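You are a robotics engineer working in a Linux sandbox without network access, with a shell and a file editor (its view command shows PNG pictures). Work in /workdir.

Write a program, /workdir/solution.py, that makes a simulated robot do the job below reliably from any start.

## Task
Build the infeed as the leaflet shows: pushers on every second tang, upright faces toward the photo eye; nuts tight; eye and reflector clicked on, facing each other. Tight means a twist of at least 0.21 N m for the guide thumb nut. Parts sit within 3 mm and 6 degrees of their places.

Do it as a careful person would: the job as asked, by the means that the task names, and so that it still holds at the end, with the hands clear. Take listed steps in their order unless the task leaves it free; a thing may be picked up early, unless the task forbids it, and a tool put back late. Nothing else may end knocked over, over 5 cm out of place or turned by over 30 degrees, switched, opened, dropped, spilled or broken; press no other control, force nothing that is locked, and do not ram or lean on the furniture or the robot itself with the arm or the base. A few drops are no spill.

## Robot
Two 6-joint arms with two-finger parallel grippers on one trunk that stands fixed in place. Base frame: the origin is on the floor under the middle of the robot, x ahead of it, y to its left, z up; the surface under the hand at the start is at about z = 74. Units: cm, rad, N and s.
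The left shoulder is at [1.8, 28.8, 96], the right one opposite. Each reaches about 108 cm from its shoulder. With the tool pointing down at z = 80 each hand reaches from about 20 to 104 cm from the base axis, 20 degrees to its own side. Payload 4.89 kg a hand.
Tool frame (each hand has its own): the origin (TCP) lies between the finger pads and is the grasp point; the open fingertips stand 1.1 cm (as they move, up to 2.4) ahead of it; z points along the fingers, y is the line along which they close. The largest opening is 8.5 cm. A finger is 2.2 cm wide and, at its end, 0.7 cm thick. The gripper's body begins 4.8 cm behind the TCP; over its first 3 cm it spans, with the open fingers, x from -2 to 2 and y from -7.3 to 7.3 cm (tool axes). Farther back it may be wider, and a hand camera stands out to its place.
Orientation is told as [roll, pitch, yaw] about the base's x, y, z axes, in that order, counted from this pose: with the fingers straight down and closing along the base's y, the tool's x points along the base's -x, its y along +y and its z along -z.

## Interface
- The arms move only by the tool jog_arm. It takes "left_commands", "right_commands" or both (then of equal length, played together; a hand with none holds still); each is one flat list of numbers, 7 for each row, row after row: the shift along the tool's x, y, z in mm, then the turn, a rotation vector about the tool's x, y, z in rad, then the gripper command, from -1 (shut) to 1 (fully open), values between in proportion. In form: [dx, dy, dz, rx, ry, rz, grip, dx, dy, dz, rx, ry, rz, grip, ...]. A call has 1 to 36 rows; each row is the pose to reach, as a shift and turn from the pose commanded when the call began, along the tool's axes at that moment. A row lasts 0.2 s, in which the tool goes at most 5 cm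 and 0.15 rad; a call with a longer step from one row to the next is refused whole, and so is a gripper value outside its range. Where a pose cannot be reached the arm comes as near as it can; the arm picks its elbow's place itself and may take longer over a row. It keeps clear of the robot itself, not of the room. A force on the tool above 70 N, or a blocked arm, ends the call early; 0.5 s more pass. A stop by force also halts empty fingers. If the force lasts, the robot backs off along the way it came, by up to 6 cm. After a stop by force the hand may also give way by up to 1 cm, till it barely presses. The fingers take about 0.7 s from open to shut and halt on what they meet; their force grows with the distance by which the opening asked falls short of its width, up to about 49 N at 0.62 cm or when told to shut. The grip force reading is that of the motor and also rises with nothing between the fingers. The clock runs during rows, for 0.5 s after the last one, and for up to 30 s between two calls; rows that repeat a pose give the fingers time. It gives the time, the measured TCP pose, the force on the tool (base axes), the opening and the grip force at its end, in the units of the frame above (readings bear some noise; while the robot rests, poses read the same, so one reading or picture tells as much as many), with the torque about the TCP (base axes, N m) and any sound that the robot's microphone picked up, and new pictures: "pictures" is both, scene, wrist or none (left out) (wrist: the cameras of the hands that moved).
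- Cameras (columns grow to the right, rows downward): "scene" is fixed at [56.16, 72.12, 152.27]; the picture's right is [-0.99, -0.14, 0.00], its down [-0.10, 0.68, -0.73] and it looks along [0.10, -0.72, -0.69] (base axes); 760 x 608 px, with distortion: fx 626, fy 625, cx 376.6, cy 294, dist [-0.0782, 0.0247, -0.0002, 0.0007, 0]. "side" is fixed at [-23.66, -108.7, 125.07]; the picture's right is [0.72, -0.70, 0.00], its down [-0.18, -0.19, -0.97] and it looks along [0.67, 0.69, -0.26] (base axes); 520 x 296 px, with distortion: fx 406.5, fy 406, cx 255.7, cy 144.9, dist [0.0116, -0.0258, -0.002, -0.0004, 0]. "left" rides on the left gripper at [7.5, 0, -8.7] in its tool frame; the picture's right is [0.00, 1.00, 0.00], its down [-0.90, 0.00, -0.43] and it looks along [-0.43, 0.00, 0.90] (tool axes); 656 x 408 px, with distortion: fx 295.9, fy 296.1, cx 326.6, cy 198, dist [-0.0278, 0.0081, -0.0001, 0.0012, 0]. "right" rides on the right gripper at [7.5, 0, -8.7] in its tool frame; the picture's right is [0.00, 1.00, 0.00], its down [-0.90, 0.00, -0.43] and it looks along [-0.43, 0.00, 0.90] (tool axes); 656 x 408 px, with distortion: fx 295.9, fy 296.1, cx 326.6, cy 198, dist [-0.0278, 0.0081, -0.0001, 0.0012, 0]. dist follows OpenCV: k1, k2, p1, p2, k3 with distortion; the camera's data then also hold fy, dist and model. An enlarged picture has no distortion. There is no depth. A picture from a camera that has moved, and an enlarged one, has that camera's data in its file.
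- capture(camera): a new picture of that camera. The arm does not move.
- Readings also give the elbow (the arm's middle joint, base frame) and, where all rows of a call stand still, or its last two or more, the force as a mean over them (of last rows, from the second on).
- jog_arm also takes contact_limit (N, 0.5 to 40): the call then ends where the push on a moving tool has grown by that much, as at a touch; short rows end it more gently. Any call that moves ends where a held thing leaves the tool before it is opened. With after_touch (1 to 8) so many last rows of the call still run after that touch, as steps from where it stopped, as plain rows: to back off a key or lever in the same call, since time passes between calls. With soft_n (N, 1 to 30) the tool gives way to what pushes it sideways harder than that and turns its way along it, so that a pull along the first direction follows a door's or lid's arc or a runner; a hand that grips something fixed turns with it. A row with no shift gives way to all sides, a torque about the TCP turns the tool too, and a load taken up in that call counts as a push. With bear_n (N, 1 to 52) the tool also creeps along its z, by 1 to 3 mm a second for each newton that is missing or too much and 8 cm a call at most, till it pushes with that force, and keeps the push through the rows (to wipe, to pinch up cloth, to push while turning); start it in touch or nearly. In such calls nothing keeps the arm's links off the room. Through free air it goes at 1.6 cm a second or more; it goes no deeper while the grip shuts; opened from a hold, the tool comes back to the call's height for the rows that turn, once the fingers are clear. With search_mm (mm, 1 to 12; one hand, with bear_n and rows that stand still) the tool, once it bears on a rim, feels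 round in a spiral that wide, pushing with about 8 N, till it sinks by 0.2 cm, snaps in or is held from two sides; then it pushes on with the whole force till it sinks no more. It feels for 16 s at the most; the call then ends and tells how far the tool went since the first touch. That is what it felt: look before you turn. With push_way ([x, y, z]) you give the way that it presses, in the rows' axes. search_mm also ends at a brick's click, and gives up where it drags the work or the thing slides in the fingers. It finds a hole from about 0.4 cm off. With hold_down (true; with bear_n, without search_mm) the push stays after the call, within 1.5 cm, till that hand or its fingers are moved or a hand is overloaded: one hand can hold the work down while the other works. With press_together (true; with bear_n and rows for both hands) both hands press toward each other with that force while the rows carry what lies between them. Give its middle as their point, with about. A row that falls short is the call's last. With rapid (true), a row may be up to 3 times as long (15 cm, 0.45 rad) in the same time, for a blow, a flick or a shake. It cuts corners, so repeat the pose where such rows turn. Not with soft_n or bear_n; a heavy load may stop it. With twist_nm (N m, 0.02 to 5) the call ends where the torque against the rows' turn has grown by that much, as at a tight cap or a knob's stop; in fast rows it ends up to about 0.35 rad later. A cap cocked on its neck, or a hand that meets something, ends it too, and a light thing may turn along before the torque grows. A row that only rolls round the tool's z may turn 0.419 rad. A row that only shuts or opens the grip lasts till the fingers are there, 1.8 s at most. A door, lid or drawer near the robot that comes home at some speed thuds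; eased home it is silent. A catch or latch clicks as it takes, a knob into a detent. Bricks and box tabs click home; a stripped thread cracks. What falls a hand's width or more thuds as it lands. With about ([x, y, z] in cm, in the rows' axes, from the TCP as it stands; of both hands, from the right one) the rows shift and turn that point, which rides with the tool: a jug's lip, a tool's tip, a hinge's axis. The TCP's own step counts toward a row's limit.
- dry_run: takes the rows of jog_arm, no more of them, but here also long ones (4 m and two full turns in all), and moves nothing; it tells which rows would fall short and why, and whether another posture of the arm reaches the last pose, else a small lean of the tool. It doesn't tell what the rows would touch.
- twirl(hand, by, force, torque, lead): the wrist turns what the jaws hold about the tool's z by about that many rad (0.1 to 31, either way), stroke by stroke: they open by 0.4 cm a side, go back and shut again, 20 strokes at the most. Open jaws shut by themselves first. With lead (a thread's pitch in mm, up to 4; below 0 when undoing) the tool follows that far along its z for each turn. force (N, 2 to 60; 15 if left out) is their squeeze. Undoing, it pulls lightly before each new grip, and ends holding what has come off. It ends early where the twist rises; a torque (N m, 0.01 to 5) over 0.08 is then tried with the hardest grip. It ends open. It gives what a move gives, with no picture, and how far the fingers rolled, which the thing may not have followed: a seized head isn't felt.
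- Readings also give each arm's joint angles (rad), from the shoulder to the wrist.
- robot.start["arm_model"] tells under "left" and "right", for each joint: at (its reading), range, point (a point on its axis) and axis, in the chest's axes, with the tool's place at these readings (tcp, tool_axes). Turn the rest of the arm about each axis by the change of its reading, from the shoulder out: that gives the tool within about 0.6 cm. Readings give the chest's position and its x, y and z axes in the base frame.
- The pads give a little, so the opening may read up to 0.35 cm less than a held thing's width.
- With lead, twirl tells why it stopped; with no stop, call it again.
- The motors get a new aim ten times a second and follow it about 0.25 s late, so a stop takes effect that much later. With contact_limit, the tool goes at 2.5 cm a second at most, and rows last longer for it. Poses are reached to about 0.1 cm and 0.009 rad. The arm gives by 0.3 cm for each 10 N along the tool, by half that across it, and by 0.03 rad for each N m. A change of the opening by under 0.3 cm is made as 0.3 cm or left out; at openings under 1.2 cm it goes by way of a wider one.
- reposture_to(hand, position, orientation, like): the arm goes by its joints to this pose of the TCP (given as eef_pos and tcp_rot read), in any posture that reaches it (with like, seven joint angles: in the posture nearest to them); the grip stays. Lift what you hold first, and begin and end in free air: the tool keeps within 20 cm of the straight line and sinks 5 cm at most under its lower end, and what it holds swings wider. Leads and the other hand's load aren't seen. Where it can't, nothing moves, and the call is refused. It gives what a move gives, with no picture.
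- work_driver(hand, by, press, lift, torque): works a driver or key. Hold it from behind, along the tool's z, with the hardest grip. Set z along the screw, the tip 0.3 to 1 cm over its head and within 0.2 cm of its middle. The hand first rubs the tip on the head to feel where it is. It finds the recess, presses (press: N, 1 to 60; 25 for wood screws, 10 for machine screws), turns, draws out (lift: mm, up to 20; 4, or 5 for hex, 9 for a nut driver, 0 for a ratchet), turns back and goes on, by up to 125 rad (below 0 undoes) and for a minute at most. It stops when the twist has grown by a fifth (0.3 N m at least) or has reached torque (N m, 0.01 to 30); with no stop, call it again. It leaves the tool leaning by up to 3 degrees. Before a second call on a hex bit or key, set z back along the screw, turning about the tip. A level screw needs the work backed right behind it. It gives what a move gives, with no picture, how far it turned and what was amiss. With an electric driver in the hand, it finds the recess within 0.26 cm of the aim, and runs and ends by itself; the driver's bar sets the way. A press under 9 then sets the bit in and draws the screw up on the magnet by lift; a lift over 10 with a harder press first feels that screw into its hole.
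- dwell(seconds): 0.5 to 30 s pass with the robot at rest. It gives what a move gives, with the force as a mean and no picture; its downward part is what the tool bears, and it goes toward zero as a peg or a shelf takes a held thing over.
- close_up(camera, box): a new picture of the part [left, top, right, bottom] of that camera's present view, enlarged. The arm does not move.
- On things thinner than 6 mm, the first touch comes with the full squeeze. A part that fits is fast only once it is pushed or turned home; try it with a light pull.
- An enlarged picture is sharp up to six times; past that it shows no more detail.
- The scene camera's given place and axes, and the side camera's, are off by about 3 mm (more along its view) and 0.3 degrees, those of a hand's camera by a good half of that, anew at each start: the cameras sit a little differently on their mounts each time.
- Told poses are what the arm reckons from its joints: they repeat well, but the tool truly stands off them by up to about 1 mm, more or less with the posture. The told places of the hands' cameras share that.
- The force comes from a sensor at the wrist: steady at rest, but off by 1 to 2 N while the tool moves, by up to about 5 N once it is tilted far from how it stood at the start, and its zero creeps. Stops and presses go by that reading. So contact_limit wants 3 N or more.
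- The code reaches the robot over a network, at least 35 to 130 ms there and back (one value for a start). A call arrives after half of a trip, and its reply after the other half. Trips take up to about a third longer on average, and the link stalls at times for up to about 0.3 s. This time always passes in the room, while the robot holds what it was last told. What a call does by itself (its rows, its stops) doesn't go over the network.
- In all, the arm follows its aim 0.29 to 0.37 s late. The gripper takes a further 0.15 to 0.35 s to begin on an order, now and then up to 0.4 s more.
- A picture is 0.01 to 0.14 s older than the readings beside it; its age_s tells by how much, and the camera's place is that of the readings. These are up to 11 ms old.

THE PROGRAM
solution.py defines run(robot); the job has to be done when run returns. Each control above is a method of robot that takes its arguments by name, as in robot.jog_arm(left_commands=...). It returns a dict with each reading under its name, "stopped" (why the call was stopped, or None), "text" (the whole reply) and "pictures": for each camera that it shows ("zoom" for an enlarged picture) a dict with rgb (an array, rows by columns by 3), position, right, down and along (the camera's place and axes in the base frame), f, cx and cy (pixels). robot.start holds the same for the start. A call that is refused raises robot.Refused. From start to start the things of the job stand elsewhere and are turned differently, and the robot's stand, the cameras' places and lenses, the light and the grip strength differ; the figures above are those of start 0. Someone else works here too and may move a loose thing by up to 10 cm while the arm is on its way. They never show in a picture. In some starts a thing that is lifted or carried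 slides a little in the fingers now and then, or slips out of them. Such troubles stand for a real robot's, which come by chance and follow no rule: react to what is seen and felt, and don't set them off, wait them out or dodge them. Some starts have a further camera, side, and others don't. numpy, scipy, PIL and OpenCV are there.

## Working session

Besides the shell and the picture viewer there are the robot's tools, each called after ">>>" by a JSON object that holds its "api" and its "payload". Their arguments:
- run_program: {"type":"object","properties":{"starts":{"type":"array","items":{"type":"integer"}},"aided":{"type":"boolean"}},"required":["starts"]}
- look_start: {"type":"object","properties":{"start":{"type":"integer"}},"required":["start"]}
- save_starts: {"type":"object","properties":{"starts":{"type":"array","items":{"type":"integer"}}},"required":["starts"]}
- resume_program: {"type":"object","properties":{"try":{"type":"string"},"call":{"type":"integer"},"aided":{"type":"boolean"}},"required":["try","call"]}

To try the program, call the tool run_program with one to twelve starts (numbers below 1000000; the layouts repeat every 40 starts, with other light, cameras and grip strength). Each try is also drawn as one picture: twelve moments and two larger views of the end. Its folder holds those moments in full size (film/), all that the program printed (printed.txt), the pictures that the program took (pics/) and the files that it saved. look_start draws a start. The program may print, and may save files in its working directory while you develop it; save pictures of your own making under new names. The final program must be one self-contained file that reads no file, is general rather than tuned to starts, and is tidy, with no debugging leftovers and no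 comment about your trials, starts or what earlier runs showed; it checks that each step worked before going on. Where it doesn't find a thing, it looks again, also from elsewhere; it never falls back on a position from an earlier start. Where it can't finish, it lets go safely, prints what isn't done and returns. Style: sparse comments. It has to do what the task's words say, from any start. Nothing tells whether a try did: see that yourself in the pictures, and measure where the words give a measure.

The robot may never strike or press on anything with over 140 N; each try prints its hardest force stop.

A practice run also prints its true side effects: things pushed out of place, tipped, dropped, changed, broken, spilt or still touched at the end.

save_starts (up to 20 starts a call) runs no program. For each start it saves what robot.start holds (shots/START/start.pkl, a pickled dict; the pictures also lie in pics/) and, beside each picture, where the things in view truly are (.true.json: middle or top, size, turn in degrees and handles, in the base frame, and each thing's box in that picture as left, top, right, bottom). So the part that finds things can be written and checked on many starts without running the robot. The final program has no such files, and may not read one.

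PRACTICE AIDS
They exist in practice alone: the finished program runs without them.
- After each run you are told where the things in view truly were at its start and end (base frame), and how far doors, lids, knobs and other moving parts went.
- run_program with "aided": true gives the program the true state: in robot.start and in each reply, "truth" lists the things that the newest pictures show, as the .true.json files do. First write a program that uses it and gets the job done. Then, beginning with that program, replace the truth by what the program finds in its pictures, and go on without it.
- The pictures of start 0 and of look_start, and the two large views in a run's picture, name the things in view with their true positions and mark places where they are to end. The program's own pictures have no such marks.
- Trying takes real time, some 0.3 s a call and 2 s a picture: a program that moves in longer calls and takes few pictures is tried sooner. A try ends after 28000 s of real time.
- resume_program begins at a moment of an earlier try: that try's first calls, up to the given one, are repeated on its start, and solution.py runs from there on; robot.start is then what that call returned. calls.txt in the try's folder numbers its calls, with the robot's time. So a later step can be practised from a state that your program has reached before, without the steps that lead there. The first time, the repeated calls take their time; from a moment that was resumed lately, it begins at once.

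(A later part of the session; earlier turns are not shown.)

```bash
cd /workdir && cat dev/g_robot.py dev/h_plan.py
```

```text
# ---------------------------------------------------------------- the arms

class Trouble(Exception):
    """A step that did not work out."""


class Arm:
    """One arm with its gripper and camera."""

    def __init__(self, robot, hand, readings):
        self.robot, self.hand, self.readings = robot, hand, readings
        self.side = 1 if hand == "left" else -1
        self.kin = Kinematics(robot.start, hand)
        self.aim, self.opening = self.tool, OPEN
        self.lens = View(robot.start["pictures"][hand])
        self.mount = inv(self.tool) @ self.lens.told
        self.correction = np.eye(4)

    def read(self, name):
        return self.readings[f"{self.hand}_{name}"]

    @property
    def tool(self):
        return pose(self.read("eef_pos"), Rotation.from_euler("xyz", self.read("tcp_rot")).as_matrix() @ TOOL_DOWN)

    @property
    def gap(self):
        return self.read("finger_gap")

    def call(self, control, aim=None, **arguments):
        """Runs a control and keeps track of the commanded pose, from which the next rows count."""
        reply = getattr(self.robot, control)(**arguments)
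        self.readings.update(reply)
        tool = self.tool
        if aim is None or reply["stopped"]:
            self.aim = tool
        else:
            shift = np.clip(aim[:3, 3] - tool[:3, 3], -0.07, 0.07)
            turn = np.clip(rotvec(aim[:3, :3] @ tool[:3, :3].T), -0.006, 0.006)
            self.aim = pose(tool[:3, 3] + shift, rot(turn) @ tool[:3, :3])
        return reply

    def line(self, A, B, step):
        """Poses from A to B, turning the way that the wrist's range allows."""
        (yaw, lean), (end_yaw, end_lean) = yaw_and_lean(A), yaw_and_lean(B)
        roll = self.kin.solve(B)[1] - self.kin.solve(A)[1]
        turn, tilt, shift = roll + wrap(end_yaw - yaw - roll), end_lean - lean, B[:3, 3] - A[:3, 3]
        count = int(max(np.linalg.norm(shift) / step, (abs(turn) + np.linalg.norm(tilt)) / 0.14)) + 1
        return [pose(A[:3, 3] + t * shift, tool_turn(yaw + t * turn, lean + t * tilt))
                for t in np.arange(1, count + 1) / count]

    def move(self, *goals, step=4.0, opening=None, hold=0, **options):
        """Goes through the goals in straight lines. Gives the reason if it was stopped."""
        if opening is not None:
            self.opening = opening
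        path = [self.aim]
        for goal in goals:
            path += self.line(path[-1], goal, step)
        path = path[1:] + path[-1:] * hold
        while path:
            rows = []
            while path and len(rows) < 36 * 7 and np.linalg.norm(rotvec(inv(self.aim) @ path[0])) < 2.9:
                aim = path.pop(0)
                row = inv(self.aim) @ aim
                rows += [*row[:3, 3] * 10, *rotvec(row), self.opening / OPEN * 2 - 1]
            stopped = self.call("jog_arm", aim, **{f"{self.hand}_commands": list(map(float, rows))}, **options)["stopped"]
            if stopped:
                return stopped
        return None

    def grip(self, opening):
        self.move(opening=opening, hold=2)

    def within_reach(self, T, spare=1.0):
        inward = unit((self.kin.base - T[:3, 3]) * [1, 1, 0])
        for _ in range(40):
            lack = spare - self.kin.solve(T)[0]
            if lack < 0.01:
                break
            T = shifted(T, min(lack, 1.0) * inward)
        return T

    def view(self, points=None, margin=0.8):
        """A picture from the hand's camera, enlarged round the points if there are any."""
        if points is None:
            reply = self.robot.capture(camera=self.hand)
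        else:
            local = apply(inv(self.tool @ self.mount @ self.correction), points)
            pixels, size = self.lens.pixels(local), self.lens.size
            border = margin * self.lens.focal[0] / np.median(local[:, 2])
            half = size / 2 * np.clip(np.max((np.ptp(pixels, axis=0) + 2 * border) / size), 1 / 5, 0.99)
            middle = np.clip((pixels.min(0) + pixels.max(0)) / 2, half, size - half)
            reply = self.robot.close_up(camera=self.hand, box=[*map(float, np.r_[middle - half, middle + half])])
        picture, = reply["pictures"].values()
        return View(picture, self.correction, [(gripper_shape(round(min(self.gap, OPEN), 1), False), self.tool)])


# ---------------------------------------------------------------- planning grasps

SAFE = TABLE + DECK + 6.2
STAGING_COST = 3.0
BENCH = Shape(1.0).box((-63.3, 66.7), (-26.8, 43), (-DECK - 3, -DECK), weight=0).done()
SURROUNDINGS = (Shape(1.0).box((-64, -33), (21.5, 43), (-DECK, 9.5 - DECK), weight=0)
                .box((-64, 67), (41, 50), (-DECK, 80), weight=0).done())


class Room:
    """Boxes round all that must not be hit."""

    def __init__(self, bodies):
        self.frames = np.concatenate([T @ shape.frames for shape, T in bodies])
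        self.halves = np.concatenate([shape.halves for shape, _ in bodies])
        self.extents = np.einsum("nij,nj->ni", np.abs(self.frames[:, :3, :3]), self.halves)

    def clearance(self, shape, T, enough=1.0):
        """A lower bound on the distance to a shape; negative where they overlap."""
        frames = T @ shape.frames
        extents = np.einsum("nij,nj->ni", np.abs(frames[:, :3, :3]), shape.halves)
        apart = self.frames[None, :, :3, 3] - frames[:, None, :3, 3]
        i, j = np.nonzero(np.all(np.abs(apart) < extents[:, None] + self.extents + enough, 2))
        if not len(i):
            return enough
        mine, theirs = frames[i, :3, :3].swapaxes(1, 2), self.frames[j, :3, :3].swapaxes(1, 2)
        crossed = unit(np.cross(mine[:, :, None], theirs[:, None]).reshape(-1, 9, 3))
        axes = np.concatenate([mine, theirs, crossed], 1)
        gaps = (np.abs(axes @ apart[i, j, :, None]) - np.abs(axes @ mine.swapaxes(1, 2)) @ shape.halves[i, :, None]
                - np.abs(axes @ theirs.swapaxes(1, 2)) @ self.halves[j, :, None])[..., 0]
        gaps[np.linalg.norm(axes, axis=2) < 0.9] = -np.inf
        return min(gaps.max(1).min(), enough)


class Grasps:
    """All poses of the tool, in a part's frame, that hold that sort of part."""

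    def __init__(self, kind):
        own, found = Room([(kind.shape, np.eye(4))]), []
        slight = [0, 4, -4, 8, -8, 13, -13, 18, -18, 24, -24, 30, -30, 38, -38]
        turns = np.radians(slight if kind.long else [*slight, *np.arange(45, 316, 7.5)])
        sizes = (0.9, 4, 7, 10, 12) if kind.long else (0.6,) if kind.turned else (0.6, 1.1)
        offsets = [0, *sizes, *-np.array(sizes)]
        spins = np.arange(12) * np.pi / 12 if kind.turned else [0]
        for rank, (closing, width, point, depth) in enumerate(kind.grips):
            for turn, offset, less in itertools.product(turns, offsets, (0, 0.3, 0.6)):
                along = rot(closing * turn) @ (-Z if abs(closing[2]) < 0.5 else X)
                across = np.cross(closing, along)
                tip = point + offset * (X if kind.long else across) + along * (depth - less)
                G = pose(tip - along * finger_reach(width), np.column_stack([across, closing, along]))
                shallow = less > 2 * abs(np.sin(turn)) + 0.35 * (not kind.long)
                if not shallow and own.clearance(gripper_shape(round(width + 0.3, 1)), G) > 0.05:
                    cost = 0.8 * rank + 1.5 * less + (0.3 if kind.long else 1.5) * abs(offset)
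                    found += [(pose(turn=rot(Z * spin)) @ G @ flip, width, cost, abs(offset) < 1 - 0.9 * kind.turned)
                              for spin in spins for flip in (np.eye(4), HALF_TURN)]
        self.frames, self.widths, self.costs, self.central = map(np.array, zip(*found))


GRASPS = {kind: Grasps(kind) for kind in KIT}


def backed(T, by):
    return shifted(T, -by * T[:3, 2])


class Stop:
    """A pose of a part at which an arm takes or leaves it, with the cost of each grasp there.

    At the edge of the arm's reach a long part may be held rolled about its length,
    and in a tight corner a small one may be taken askew.
    """

    def __init__(self, planner, T, final=False, slides=(np.zeros(3),), roll=0.0, skew=0.0):
        self.planner, self.T, self.final, self.slides, self.tried = planner, T, final, slides, {}
        self.twist = {"roll": roll, "skew": skew}
        kind, grasps = planner.kind, planner.grasps
        centre = pose(apply(T, kind.grips[0][2] if not final else kind.shape.middle * Z))
        turn = pose(2.2 * abs(roll) * Z, rot(T[:3, 0] * roll + Z * skew))
        self.held, self.slack = centre @ turn @ inv(centre) @ T, 1.8 * abs(skew)
        if final and kind is STRIP:
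            self.held[2, 3] += 1.25
        self.tools = self.held @ grasps.frames
        lean = np.arccos(np.clip(-self.tools[:, 2, 2], -1, 1))
        usable = np.abs(self.tools[:, 2, 1]) < 0.1 + abs(roll)
        usable &= (lean < (0.15 if kind.turned else 0.45)) & grasps.central if final else lean < 1.0
        self.costs = np.full((len(planner.arms), len(lean)), np.inf)
        for costs, arm in zip(self.costs, planner.arms):
            spare = np.minimum(*(arm.kin.spare(pose(up * Z) @ self.tools[usable]) for up in (0, 3)))
            cost = (6 if final else 2) * lean[usable] + 0.3 * np.maximum(2.5 - spare, 0) + 25 * abs(roll)
            costs[usable] = np.where(spare > 0.4, cost, np.inf)

    def access(self, i):
        """The extra cost, the opening and the level slide with which grasp i gets in and out here, if it does."""
        if i not in self.tried:
            self.tried[i] = self.find_access(self.tools[i], self.planner.grasps.widths[i])
        return self.tried[i]

    def find_access(self, tool, width):
        width += self.slack
        things, closed = self.planner.things, gripper_shape(round(width, 1))
        if self.planner.bench.clearance(closed, tool) < 0.12 or things.clearance(closed, tool) < 0.2:
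            return None
        choices = []
        for extra in (1.6, 1.0, 0.6):
            room = min(things.clearance(gripper_shape(round(width + extra, 1)), backed(tool, by))
                       for by in (0, 1, 2.5, 5, 8))
            choices.append((min(room, extra / 2), width + extra))
            if room >= extra / 2:
                break
        margin, opening = max(choices)
        for slide in self.slides if margin > 0.08 else ():
            if all(things.clearance(closed, shifted(tool, slide + up * Z)) > 0.1 for up in (0.3, 1.5, 3, 6)):
                return 3 * max(0.6 - margin, 0) + 0.3 * np.linalg.norm(slide), opening, slide
        return None


class Move:
    """One arm carrying one part from one stop to another."""

    def __init__(self, planner, arm, index, pick, place, cost):
        self.arm, self.part, self.index, self.pick, self.place, self.cost = arm, planner.part, index, pick, place, cost
        self.width, self.grasp = planner.grasps.widths[index], planner.grasps.frames[index]
        _, self.opening, self.slide = pick.access(index)
        _, self.release, _ = place.access(index)


class Planner:
    """Finds the cheapest way to bring a part to one of its places, by way of the bench if need be."""

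    def __init__(self, scene, arms, part, goals=(), bodies=None):
        self.scene, self.arms, self.part, self.kind = scene, arms, part, part.kind
        self.grasps = GRASPS[self.kind]
        self.things = Room((bodies or scene.bodies(part)) + [(SURROUNDINGS, scene.conveyor)])
        self.bench = Room([(BENCH, scene.conveyor)])
        self.pick = Stop(self, part.T, slides=self.slides(part.T))
        twins = [pose(turn=rot(Z * k * np.pi / 2)) for k in range(4)] if self.kind.turned else self.kind.twins
        rolls = (0, 0.06, -0.06, 0.12, -0.12) if self.kind.long else (0,)
        self.goals = [Stop(self, goal @ twin, True, roll=roll) for goal in goals for twin in twins for roll in rolls]

    def slides(self, T):
        """Level shifts after which a part lying at T can be lifted."""
        def room(way, up):
            return self.things.clearance(self.kind.shape, shifted(T, way + up * Z))

        start = min(room(0, 0.3), 0.15) - 0.02
        ways = [np.zeros(3)] + [rot(Z * k * np.pi / 4)[0] * length for length in (0.6, 1.2, 2, 3) for k in range(8)]
        free = (way for way in ways if all(room(way * t, 0.3) > start for t in (0.3, 0.6))
                and all(room(way, up) > 0.1 for up in np.arange(0.3, 7, 0.8)))
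        return list(itertools.islice(free, 4)) or ways[:1]

    def cheapest(self, pick, places, bound=np.inf):
        least = np.array([self.grasps.costs + pick.costs + place.costs for place in places])
        best = None
        for index in np.argsort(least, axis=None)[:np.sum(least < bound)]:
            p, a, i = np.unravel_index(index, least.shape)
            if least[p, a, i] >= bound:
                break
            if pick.access(i) and places[p].access(i):
                cost = least[p, a, i] + pick.access(i)[0] + places[p].access(i)[0]
                if cost < bound:
                    best, bound = Move(self, self.arms[a], i, pick, places[p], cost), cost
        return best

    def direct(self):
        return self.cheapest(self.pick, self.goals)

    def renewed(self, move):
        """The same move for the scene as it is known now, if it still works."""
        pick = Stop(self, self.part.T, slides=self.pick.slides, **move.pick.twist)
        place = Stop(self, move.place.T, move.place.final, **move.place.twist)
        spoilt = not place.final and self.things.clearance(self.kind.shape, place.T) < 0.5
        if not spoilt and move.arm.kin.spare(pick.tools[move.index]) > 0.1 and all(
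                stop.access(move.index) for stop in (pick, place)):
            return Move(self, move.arm, move.index, pick, place, move.cost)
        return None

    def spots(self):
        """Places on the bench to set the part down, the roomiest and nearest first."""
        places = apply(self.scene.conveyor, grid_of(np.arange(-45, 46, 3.0), np.arange(-22, 15, 3.0), [-DECK]))
        post = Shape(1.0).box((-1, 1), (-1, 1), (0.1, 4), weight=0).done()
        room = np.array([self.things.clearance(post, pose(place), 8.0) for place in places])
        reach = np.array([[np.linalg.norm((place - arm.kin.base)[:2]) for arm in self.arms] for place in places])
        costs = 0.15 * (8 - room) + 0.1 * np.maximum(reach.max(1) - 86, 0) + 0.01 * np.abs(places[:, 1] - self.part.T[1, 3])
        return [(costs[k], places[k]) for k in np.argsort(costs) if room[k] > 2]

    def rests_at(self, spot, turns):
        """The stops at a spot on the bench that leave the part so many turns from upright, with their costs."""
        downs = [down for down, count in self.kind.rests if count == turns]
        for down, yaw in itertools.product(downs, np.arange(12) * np.pi / 6):
            T = self.kind.lying(down, spot, yaw)
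            room = self.things.clearance(self.kind.shape, T, 2.5)
            if room > 1 and self.scene.on_bench(apply(T, self.kind.shape.corners), 1.0).all():
                yield 0.5 * (2.5 - room), Stop(self, T)

    def staged(self, pick, turns):
        """A move to the bench from where the part can be built in, or else be stood up."""
        if not self.cheapest(pick, [pick]):
            return None
        best, bound, since = None, np.inf, 0
        for extra, spot in self.spots()[:60 if self.kind.long else 20]:
            onward = [stop for _, stop in self.rests_at(spot, turns - 1)] if turns else self.goals
            for cost, between in self.rests_at(spot, turns) if onward else ():
                cost += extra + STAGING_COST
                first = self.cheapest(pick, [between], bound - cost)
                second = first and self.cheapest(between, onward, bound - cost - first.cost)
                if second:
                    first.cost += cost + second.cost
                    best, bound = first, first.cost
            since += best is not None
            if since > (12 if self.kind.long else 5):
                break
        return best

    def best(self):
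        move = self.direct()
        if move and move.cost < STAGING_COST:
            return move
        move = min(filter(None, [move, self.staged(self.pick, 0)]), key=lambda move: move.cost, default=None)
        if not move and self.kind.rest(self.part.T)[1]:
            move = self.staged(self.pick, 1)
        for angle in (0.12, -0.12, 0.22, -0.22, 0.33, -0.33, 0.5, -0.5) if self.kind not in (STRIP, NUT) else ():
            if not move:
                twist = {"roll" if self.kind is GUIDE else "skew": angle}
                move = self.staged(Stop(self, self.part.T, slides=self.pick.slides, **twist),
                                   min(self.kind.rest(self.part.T)[1], 1))
        return move


def places_for(kind, conveyor):
    if kind is PUSHER:
        local = [pose((k * TANG_PITCH, 0, -0.22)) for k in (-3, -1, 1, 3)]
    elif kind in (STRIP, GUIDE):
        local = [side @ pose((0, -STUD[1], 1.19 * (kind is GUIDE))) for side in (HALF_TURN, np.eye(4))]
    elif kind is NUT:
        local = [pose((i * STUD[0], j * STUD[1], 1.56)) for i, j in SIGNS]
    else:
        side = 1 if kind is EYE else -1
        local = [pose((PEG[0], side * PEG[1], 1.26), rot(-side * Z * np.pi / 2))]
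    return [conveyor @ T for T in local]
```

```bash
cd /workdir && cat dev/i_task.py dev/z_debug.py
```

```text
# ---------------------------------------------------------------- the job

LEAD_IN = {PUSHER: 1.63, STRIP: 2.6, GUIDE: 1.41, NUT: 1.04, EYE: 1.24, REFLECTOR: 1.24}
THREAD_PITCH = 1.25
NUT_TORQUE = 0.35


class Job:
    def __init__(self, robot):
        readings = dict(robot.start)
        self.arms = [Arm(robot, hand, readings) for hand in HANDS]
        self.scene = Scene()
        self.busy = set(self.arms)

    # ---- moving

    def travel(self, arm, goal, load=None):
        """Goes to a pose over the top of everything on the bench and clear of the leaflet."""
        for other in self.busy - {arm}:
            self.park(other)
        self.busy.add(arm)
        self.fly(arm, goal, load)

    def park(self, arm):
        self.busy.discard(arm)
        self.fly(arm, pose((52, arm.side * 55, 104), tool_turn(0)))

    def fly(self, arm, goal, load=None):
        bodies = [(gripper_shape(round(max(arm.gap, arm.opening), 1)), np.eye(4))] + ([load] if load else [])
        tall = self.scene.leaflet is not None and Room([(LEAFLET, self.scene.leaflet), (SURROUNDINGS, self.scene.conveyor)])

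        def safe(T):
            lowest = min(apply(T @ H, shape.corners)[:, 2].min() for shape, H in bodies)
            T = arm.within_reach(shifted(T, Z * max(SAFE - lowest, 0)), 0.3)
            for _ in range(30 if tall else 0):
                if min(tall.clearance(shape, T @ H) for shape, H in bodies) > 0.9:
                    break
                T = shifted(T, -0.7 * X)
            return T

        start = safe(arm.aim)
        rise = [arm.within_reach(shifted(arm.aim, up * Z), 0.1) for up in np.arange(2.5, start[2, 3] - arm.aim[2, 3], 2.5)]
        stopped = arm.move(*rise, start, *map(safe, arm.line(start, safe(goal), 4.2)), step=4.8, hold=1)
        if stopped:
            raise Trouble(f"the {arm.hand} arm was stopped on its way: {stopped}")

    def retreat(self, arm):
        """Draws the open fingers back along their length."""
        arm.move(*(arm.within_reach(backed(arm.aim, by), 0.1) for by in (2.5, 5, 7.5)))

    # ---- looking

    def survey(self):
        scene, views = self.scene, {arm: [] for arm in self.arms}
        for spots in (((76, 58), (80, 32), (76, 8)), ((66, 44), (70, 18), (66, -6))):
            for arm in self.arms:
                for x, y in spots:
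                    self.travel(arm, pose((x, arm.side * y, 104), tool_turn(-arm.side * np.pi / 2)))
                    views[arm].append(arm.view())
            if scene.find_conveyor(sum(views.values(), [])):
                break
        else:
            raise Trouble("the conveyor was not found")
        scene.find_leaflet(sum(views.values(), []))
        places = [self.calibrate(arm, views[arm]) for arm in self.arms[::-1]]
        scene.conveyor = pose(np.mean(places, 0)[:3, 3], rot(Z * np.mean([heading(T[:, 0]) for T in places])))
        scene.find_leaflet(sum(views.values(), []))
        scene.observe(sum(views.values(), []))

    def calibrate(self, arm, views):
        conveyor = self.scene.conveyor
        for height in (15, 13, 17):
            looks = []
            for way in (arm.side, -arm.side):
                self.travel(arm, pose(apply(conveyor, (1.7 - 3 * way, 0, height)), tool_turn(-way * np.pi / 2)))
                ends = (apply(conveyor, rectangle(x, 0, 1, 5, 5)) for x in (-9, 12))
                looks.append([arm.view()] + [arm.view(end, 0) for end in ends])
            arm.correction, T, score = calibrate(looks, CONVEYOR, conveyor)
            if score > 0.6:
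                views += [look[0] for look in looks]
                for view in views:
                    view.T = view.told @ arm.correction
                return T
        raise Trouble(f"the {arm.hand} camera could not be set against the conveyor")

    def search(self, kind):
        """Looks over the bench from close by until all parts of a sort are known."""
        scene = self.scene
        spots = [apply(scene.conveyor, (x, y, 18)) for x in (-8, 10, 28, 48, -28, -48) for y in (-15, 9)]
        for spot in spots:
            arm = min(self.arms, key=lambda arm: np.linalg.norm(arm.kin.base - spot))
            self.travel(arm, pose(spot, tool_turn(-arm.side * np.pi / 2)))
            scene.observe([arm.view()])
            if not scene.lacks(kind):
                return

    def inspect(self, arm, part, view):
        """Measures a loose part from above; false if it is no longer where it was."""
        scene = self.scene
        scene.observe([view])
        found = [other for other in scene.loose if other.kind is part.kind and any(
            np.linalg.norm(apply(other.T @ twin, part.kind.shape.corners) - apply(part.T, part.kind.shape.corners),
                           axis=1).max() < 1.2 for twin in part.kind.twins)]
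        if not found:
            return False
        scene.loose[scene.loose.index(found[0])] = part
        shape = part.kind.shape
        points = apply(part.T, shape.corners)
        if part.kind.long:
            points = points[[]] if False else apply(part.T, rectangle(0, 0, 1, 2, 3))
            hole = max((apply(part.T, rectangle(x, 0, 1, 5.5, 2.5)) for x in (-8.5, 8.5)),
                       key=lambda points: view.sees(points).sum())
            points = hole
        found = scene.settle([arm.view(points), view], part, 0.8 if part.kind.long else 0.4, scene.bodies(part))
        if found.score < 0.6:
            scene.loose.remove(part)
            return False
        part.T, part.score = found.T, found.score
        return True

    def sight_in_hand(self, arm, kind, H, views):
        """The pose of the held part in the tool's frame; it may have slid along the pads."""
        tool, others = arm.tool, self.scene.bodies()
        frame = tool @ pose((0, 0, finger_reach(arm.gap) - 0.8))
        turn = 0.5 / kind.shape.radius
        best, score, _ = fit(views, kind.shape, tool @ H, (0.25, 0.12, 0, 0, 0, 0.015 * kind.long), others, frame)
        for scale in (1, 3):
            T, slid_score, _ = fit(views, kind.shape, tool @ H, (0.45 * scale, 0.1, 0.45 * scale, 0, turn * scale, 0),
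                                   others, frame)
            if slid_score > score + 0.04:
                best, score = T, slid_score
            if score > 0.6:
                break
        if score < 0.4:
            raise Trouble(f"the {kind.name} is not seen between the fingers")
        return inv(tool) @ best

    # ---- handling

    def take(self, move):
        """Looks at the part from close by and grips it. Gives the move as it then stands, or None if it is off."""
        arm, part, scene = move.arm, move.part, self.scene
        tool = move.pick.tools[move.index]
        arm.opening = OPEN
        self.travel(arm, backed(tool, min((SAFE - tool[2, 3] + 1.5) / -tool[2, 2], 12)))
        if not self.inspect(arm, part, arm.view()):
            return None
        move = Planner(scene, self.arms, part).renewed(move)
        if not move:
            return None
        tool = move.pick.tools[move.index]
        arm.move(arm.within_reach(backed(tool, 7), 0.1), opening=move.opening, hold=3)
        if arm.move(arm.within_reach(backed(tool, 3.5), 0.1), tool, step=1.0, hold=1, contact_limit=8):
            raise Trouble(f"the fingers met something on the way to the {part.kind.name}")
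        arm.grip(0)
        if not max(move.width - 0.55, 0.04) < arm.gap < move.width + 0.3 + move.pick.slack:
            raise Trouble(f"the {part.kind.name} is not held as it should be")
        scene.loose.remove(part)
        return move

    def bring(self, move):
        """Lifts the part and holds it over its place. Gives its pose in the tool's frame."""
        arm, kind, H = move.arm, move.part.kind, inv(move.grasp)
        clear = [shifted(arm.aim, move.slide * t + up * Z) for t, up in ((0, 0.3), (1, 0.3), (1, 3))]
        if arm.move(*clear, step=1.0, contact_limit=15):
            raise Trouble(f"the {kind.name} did not come up freely")
        self.fly(arm, move.place.held @ move.grasp, (kind.shape, H))
        return H

    def held_views(self, arm, kind, H):
        if not kind.long:
            return [arm.view(apply(arm.tool @ H, kind.shape.corners), 1.2)]
        return [arm.view()]

    def set_down(self, move, H):
        arm, part, scene = move.arm, move.part, self.scene
        H = self.sight_in_hand(arm, part.kind, H, self.held_views(arm, part.kind, H))
        tool = move.place.held @ inv(H)
        arm.move(arm.within_reach(shifted(tool, 5.5 * Z), 0.1))
        arm.move(shifted(tool, 1.0 * Z), shifted(tool, -0.5 * Z), step=0.25, contact_limit=4)
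        part.T = move.place.T
        scene.loose.append(part)
        arm.grip(move.release)
        self.retreat(arm)

    def line_up(self, move, H, height):
        """Holds the part so high over its place, by what the camera sees of both. Gives the tool's pose at the place."""
        arm, kind, scene = move.arm, move.part.kind, self.scene
        view = arm.view()
        H = self.sight_in_hand(arm, kind, H, [view] if kind.long else self.held_views(arm, kind, H))
        others = [part.body for part in scene.built + scene.loose] + [(kind.shape, arm.tool @ H)]
        seen, score, _ = fit([view], CONVEYOR, scene.conveyor, (0.2, 0.2, 0.1, 0, 0, 0), others)
        tool = (seen @ inv(scene.conveyor) if score > 0.5 else np.eye(4)) @ move.place.held @ inv(H)
        if arm.move(arm.within_reach(shifted(tool, height * Z), 0.1), step=1.0, hold=1, contact_limit=8):
            raise Trouble(f"the {kind.name} met something over its place")
        return tool, H

    def build_in(self, move, H):
        arm, part, scene = move.arm, move.part, self.scene
        kind = part.kind
        top = move.place.T[2, 3] + LEAD_IN[kind] - move.place.held[2, 3]
        _, H = self.line_up(move, H, SAFE - move.place.held[2, 3] - 1.2)
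        _, H = self.line_up(move, H, top + 0.7)
        tool, H = self.line_up(move, H, top + 0.4)
        arm.move(shifted(tool, -0.15 * Z * (kind is not STRIP)), step=0.2, contact_limit=8)
        print("LEFT", arm.tool[2, 3] - tool[2, 3])
        if kind is NUT:
            for _ in range(6):
                reply = arm.call("twirl", hand=arm.hand, by=31, force=20, torque=NUT_TORQUE, lead=THREAD_PITCH)
                if reply["stopped"]:
                    break
        elif kind in (EYE, REFLECTOR):
            arm.move(hold=15, bear_n=45)
            print("LEFT", arm.tool[2, 3] - tool[2, 3])
        arm.grip(move.release)
        self.retreat(arm)
        part.T = move.place.T
        scene.built.append(part)

    def carry_out(self, move):
        move = self.take(move)
        if move:
            H = self.bring(move)
            if move.place.final:
                self.build_in(move, H)
            else:
                self.set_down(move, H)

    # ---- the order of work

    def open_places(self, kind):
        return [T for T in places_for(kind, self.scene.conveyor)
                if all(part.kind is not kind or np.linalg.norm((part.T - T)[:3, 3]) > 1 for part in self.scene.built)]

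    def shut_in(self, part):
        """Whether the finished infeed would leave no way to take this part."""
        scene = self.scene
        finished = [(kind.shape, T) for kind in KIT for T in places_for(kind, scene.conveyor)]
        planner = Planner(scene, self.arms, part, bodies=finished + [(CONVEYOR, scene.conveyor)])
        return not planner.cheapest(planner.pick, [planner.pick])

    def next_move(self, kind):
        scene = self.scene
        for part in scene.loose:
            if part.kind is not PUSHER and np.linalg.norm(apply(inv(scene.conveyor), part.middle)[:2] / [24, 13]) < 1 \
                    and self.shut_in(part):
                planner = Planner(scene, self.arms, part, self.open_places(part.kind))
                move = planner.staged(planner.pick, min(part.kind.rest(part.T)[1], 1))
                if move:
                    return move
        planners = [Planner(scene, self.arms, part, self.open_places(kind)) for part in scene.loose if part.kind is kind]
        moves = [move for move in map(Planner.direct, planners) if move and move.cost < STAGING_COST]
        moves = moves or list(filter(None, map(Planner.best, planners)))
        return min(moves, key=lambda move: move.cost + 0.4 * (move.arm not in self.busy), default=None)

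    def build(self):
        self.survey()
        for kind in KIT:
            for _ in range(4 * KIT[kind] + 6):
                if not self.open_places(kind):
                    break
                move = self.next_move(kind)
                if move:
                    self.carry_out(move)
                else:
                    self.search(kind)


def run(robot):
    job = Job(robot)
    try:
        job.build()
    except Trouble as trouble:
        print("Not done:", trouble)
    for arm in list(job.busy):
        job.park(arm)


# ================= dev-only hooks
import pickle, time, os
np.set_printoptions(precision=2, suppress=True, linewidth=200)
LOG = {"views": [], "n": 0}
def _pack(v):
    d = dict(v.__dict__); d['rgb'] = cv2.imencode('.png', d['rgb'].astype(np.uint8))[1]; d['blockers'] = [(getattr(v, 'gap', 8.5), T) for _, T in v.blockers]; return d
_view = Arm.view
def view(self, *a, **k):
    v = _view(self, *a, **k); LOG['n'] += 1; v.id = len(LOG['views']); v.gap = round(min(self.gap, OPEN), 1); v.hand = self.hand
    LOG['views'].append(v); return v
Arm.view = view
_call = Arm.call
def call(self, control, aim=None, **k):
    r = _call(self, control, aim, **k); LOG['n'] += 1
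    extra = [l for l in r['text'].split('\n') if not l.startswith(('left_', 'right_', 'time_s', 'chest')) and l.strip()]
    opts = {a: b for a, b in k.items() if not a.endswith('commands')}
    if r['stopped'] or control != 'jog_arm' or 'bear_n' in k or any('sound' in l.lower() for l in extra):
        print(f"   #{LOG['n']} {control} {opts} tcp {self.tool[:3, 3]} F {np.array(self.read('force'))} gap {self.gap} stopped={r['stopped']!r} {' | '.join(extra)[:420]}")
    return r
Arm.call = call
_grip = Arm.grip
def grip(self, o):
    _grip(self, o); print(f"   #{LOG['n']} grip {o:.1f} -> gap {self.gap} {self.read('finger_force')} F {np.array(self.read('force'))}")
Arm.grip = grip
_fit = fit
FITS = []
def fit(views, shape, T, freedom, others=(), frame=None):
    r = _fit(views, shape, T, freedom, others, frame)
    import sys
    who = sys._getframe(1).f_code.co_name
    if who == 'settle': who = sys._getframe(2).f_code.co_name
    if who not in ('observe', 'find_small', 'find_long', 'find_nuts', '<listcomp>', 'calibrate', 'find_conveyor', 'find_leaflet') and not who.startswith('find_'):
        F = pose(apply(T, shape.middle)) if frame is None else frame
        D = inv(F) @ r[0] @ inv(T) @ F
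        name = next((k.name for k in KIT if k.shape is shape), 'conveyor')
        print(f"     fit {who} {name} v{[v.id for v in views]} d{D[:3, 3]} r{np.degrees(rotvec(D)).round(1)} s{r[1]:.2f} n{r[2]}")
        FITS.append((who, name, [v.id for v in views], T, r[0], r[1], frame, [(next((k.name for k in KIT if k.shape is s), 'conveyor' if s is CONVEYOR else 'leaflet'), U) for s, U in others]))
    return r
_carry = Job.carry_out
def carry_out(self, m):
    lean = lambda T: int(round(np.degrees(np.arccos(min(-T[2, 2], 1)))))
    print(f"#{LOG['n']} t{time.time() - LOG['t0']:.0f} MOVE {m.part.kind.name} {m.arm.hand} {m.part.middle} s{m.part.score:.2f} -> {m.place.T[:3, 3]} {'final' if m.place.final else 'staging'} w{m.width} open{m.opening:.1f} lean {lean(m.pick.tools[m.index])},{lean(m.place.tools[m.index])} slide {m.slide} cost {m.cost:.1f}")
    LOG.setdefault('states', {})[LOG['n']] = _state(self)
    return _carry(self, m)
Job.carry_out = carry_out
def _state(job):
    P = lambda ps: [(p.kind.name, p.T, p.score) for p in ps]
    s = job.scene
    return dict(conveyor=s.conveyor, leaflet=s.leaflet, bench=s.bench, loose=P(s.loose), built=P(s.built), corr=[a.correction for a in job.arms], mount=[a.mount for a in job.arms], aim=[a.aim for a in job.arms], opening=[a.opening for a in job.arms], busy=[a in job.busy for a in job.arms])
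_run = run
def run(robot):
    LOG['t0'] = time.time()
    try:
        _run(robot)
    finally:
        print('real time', round(time.time() - LOG['t0']), 'cpu', round(time.process_time()))
        pickle.dump({'views': [_pack(v) for v in LOG['views']], 'fits': FITS, 'states': LOG.get('states')}, open('log.pkl', 'wb'))
```

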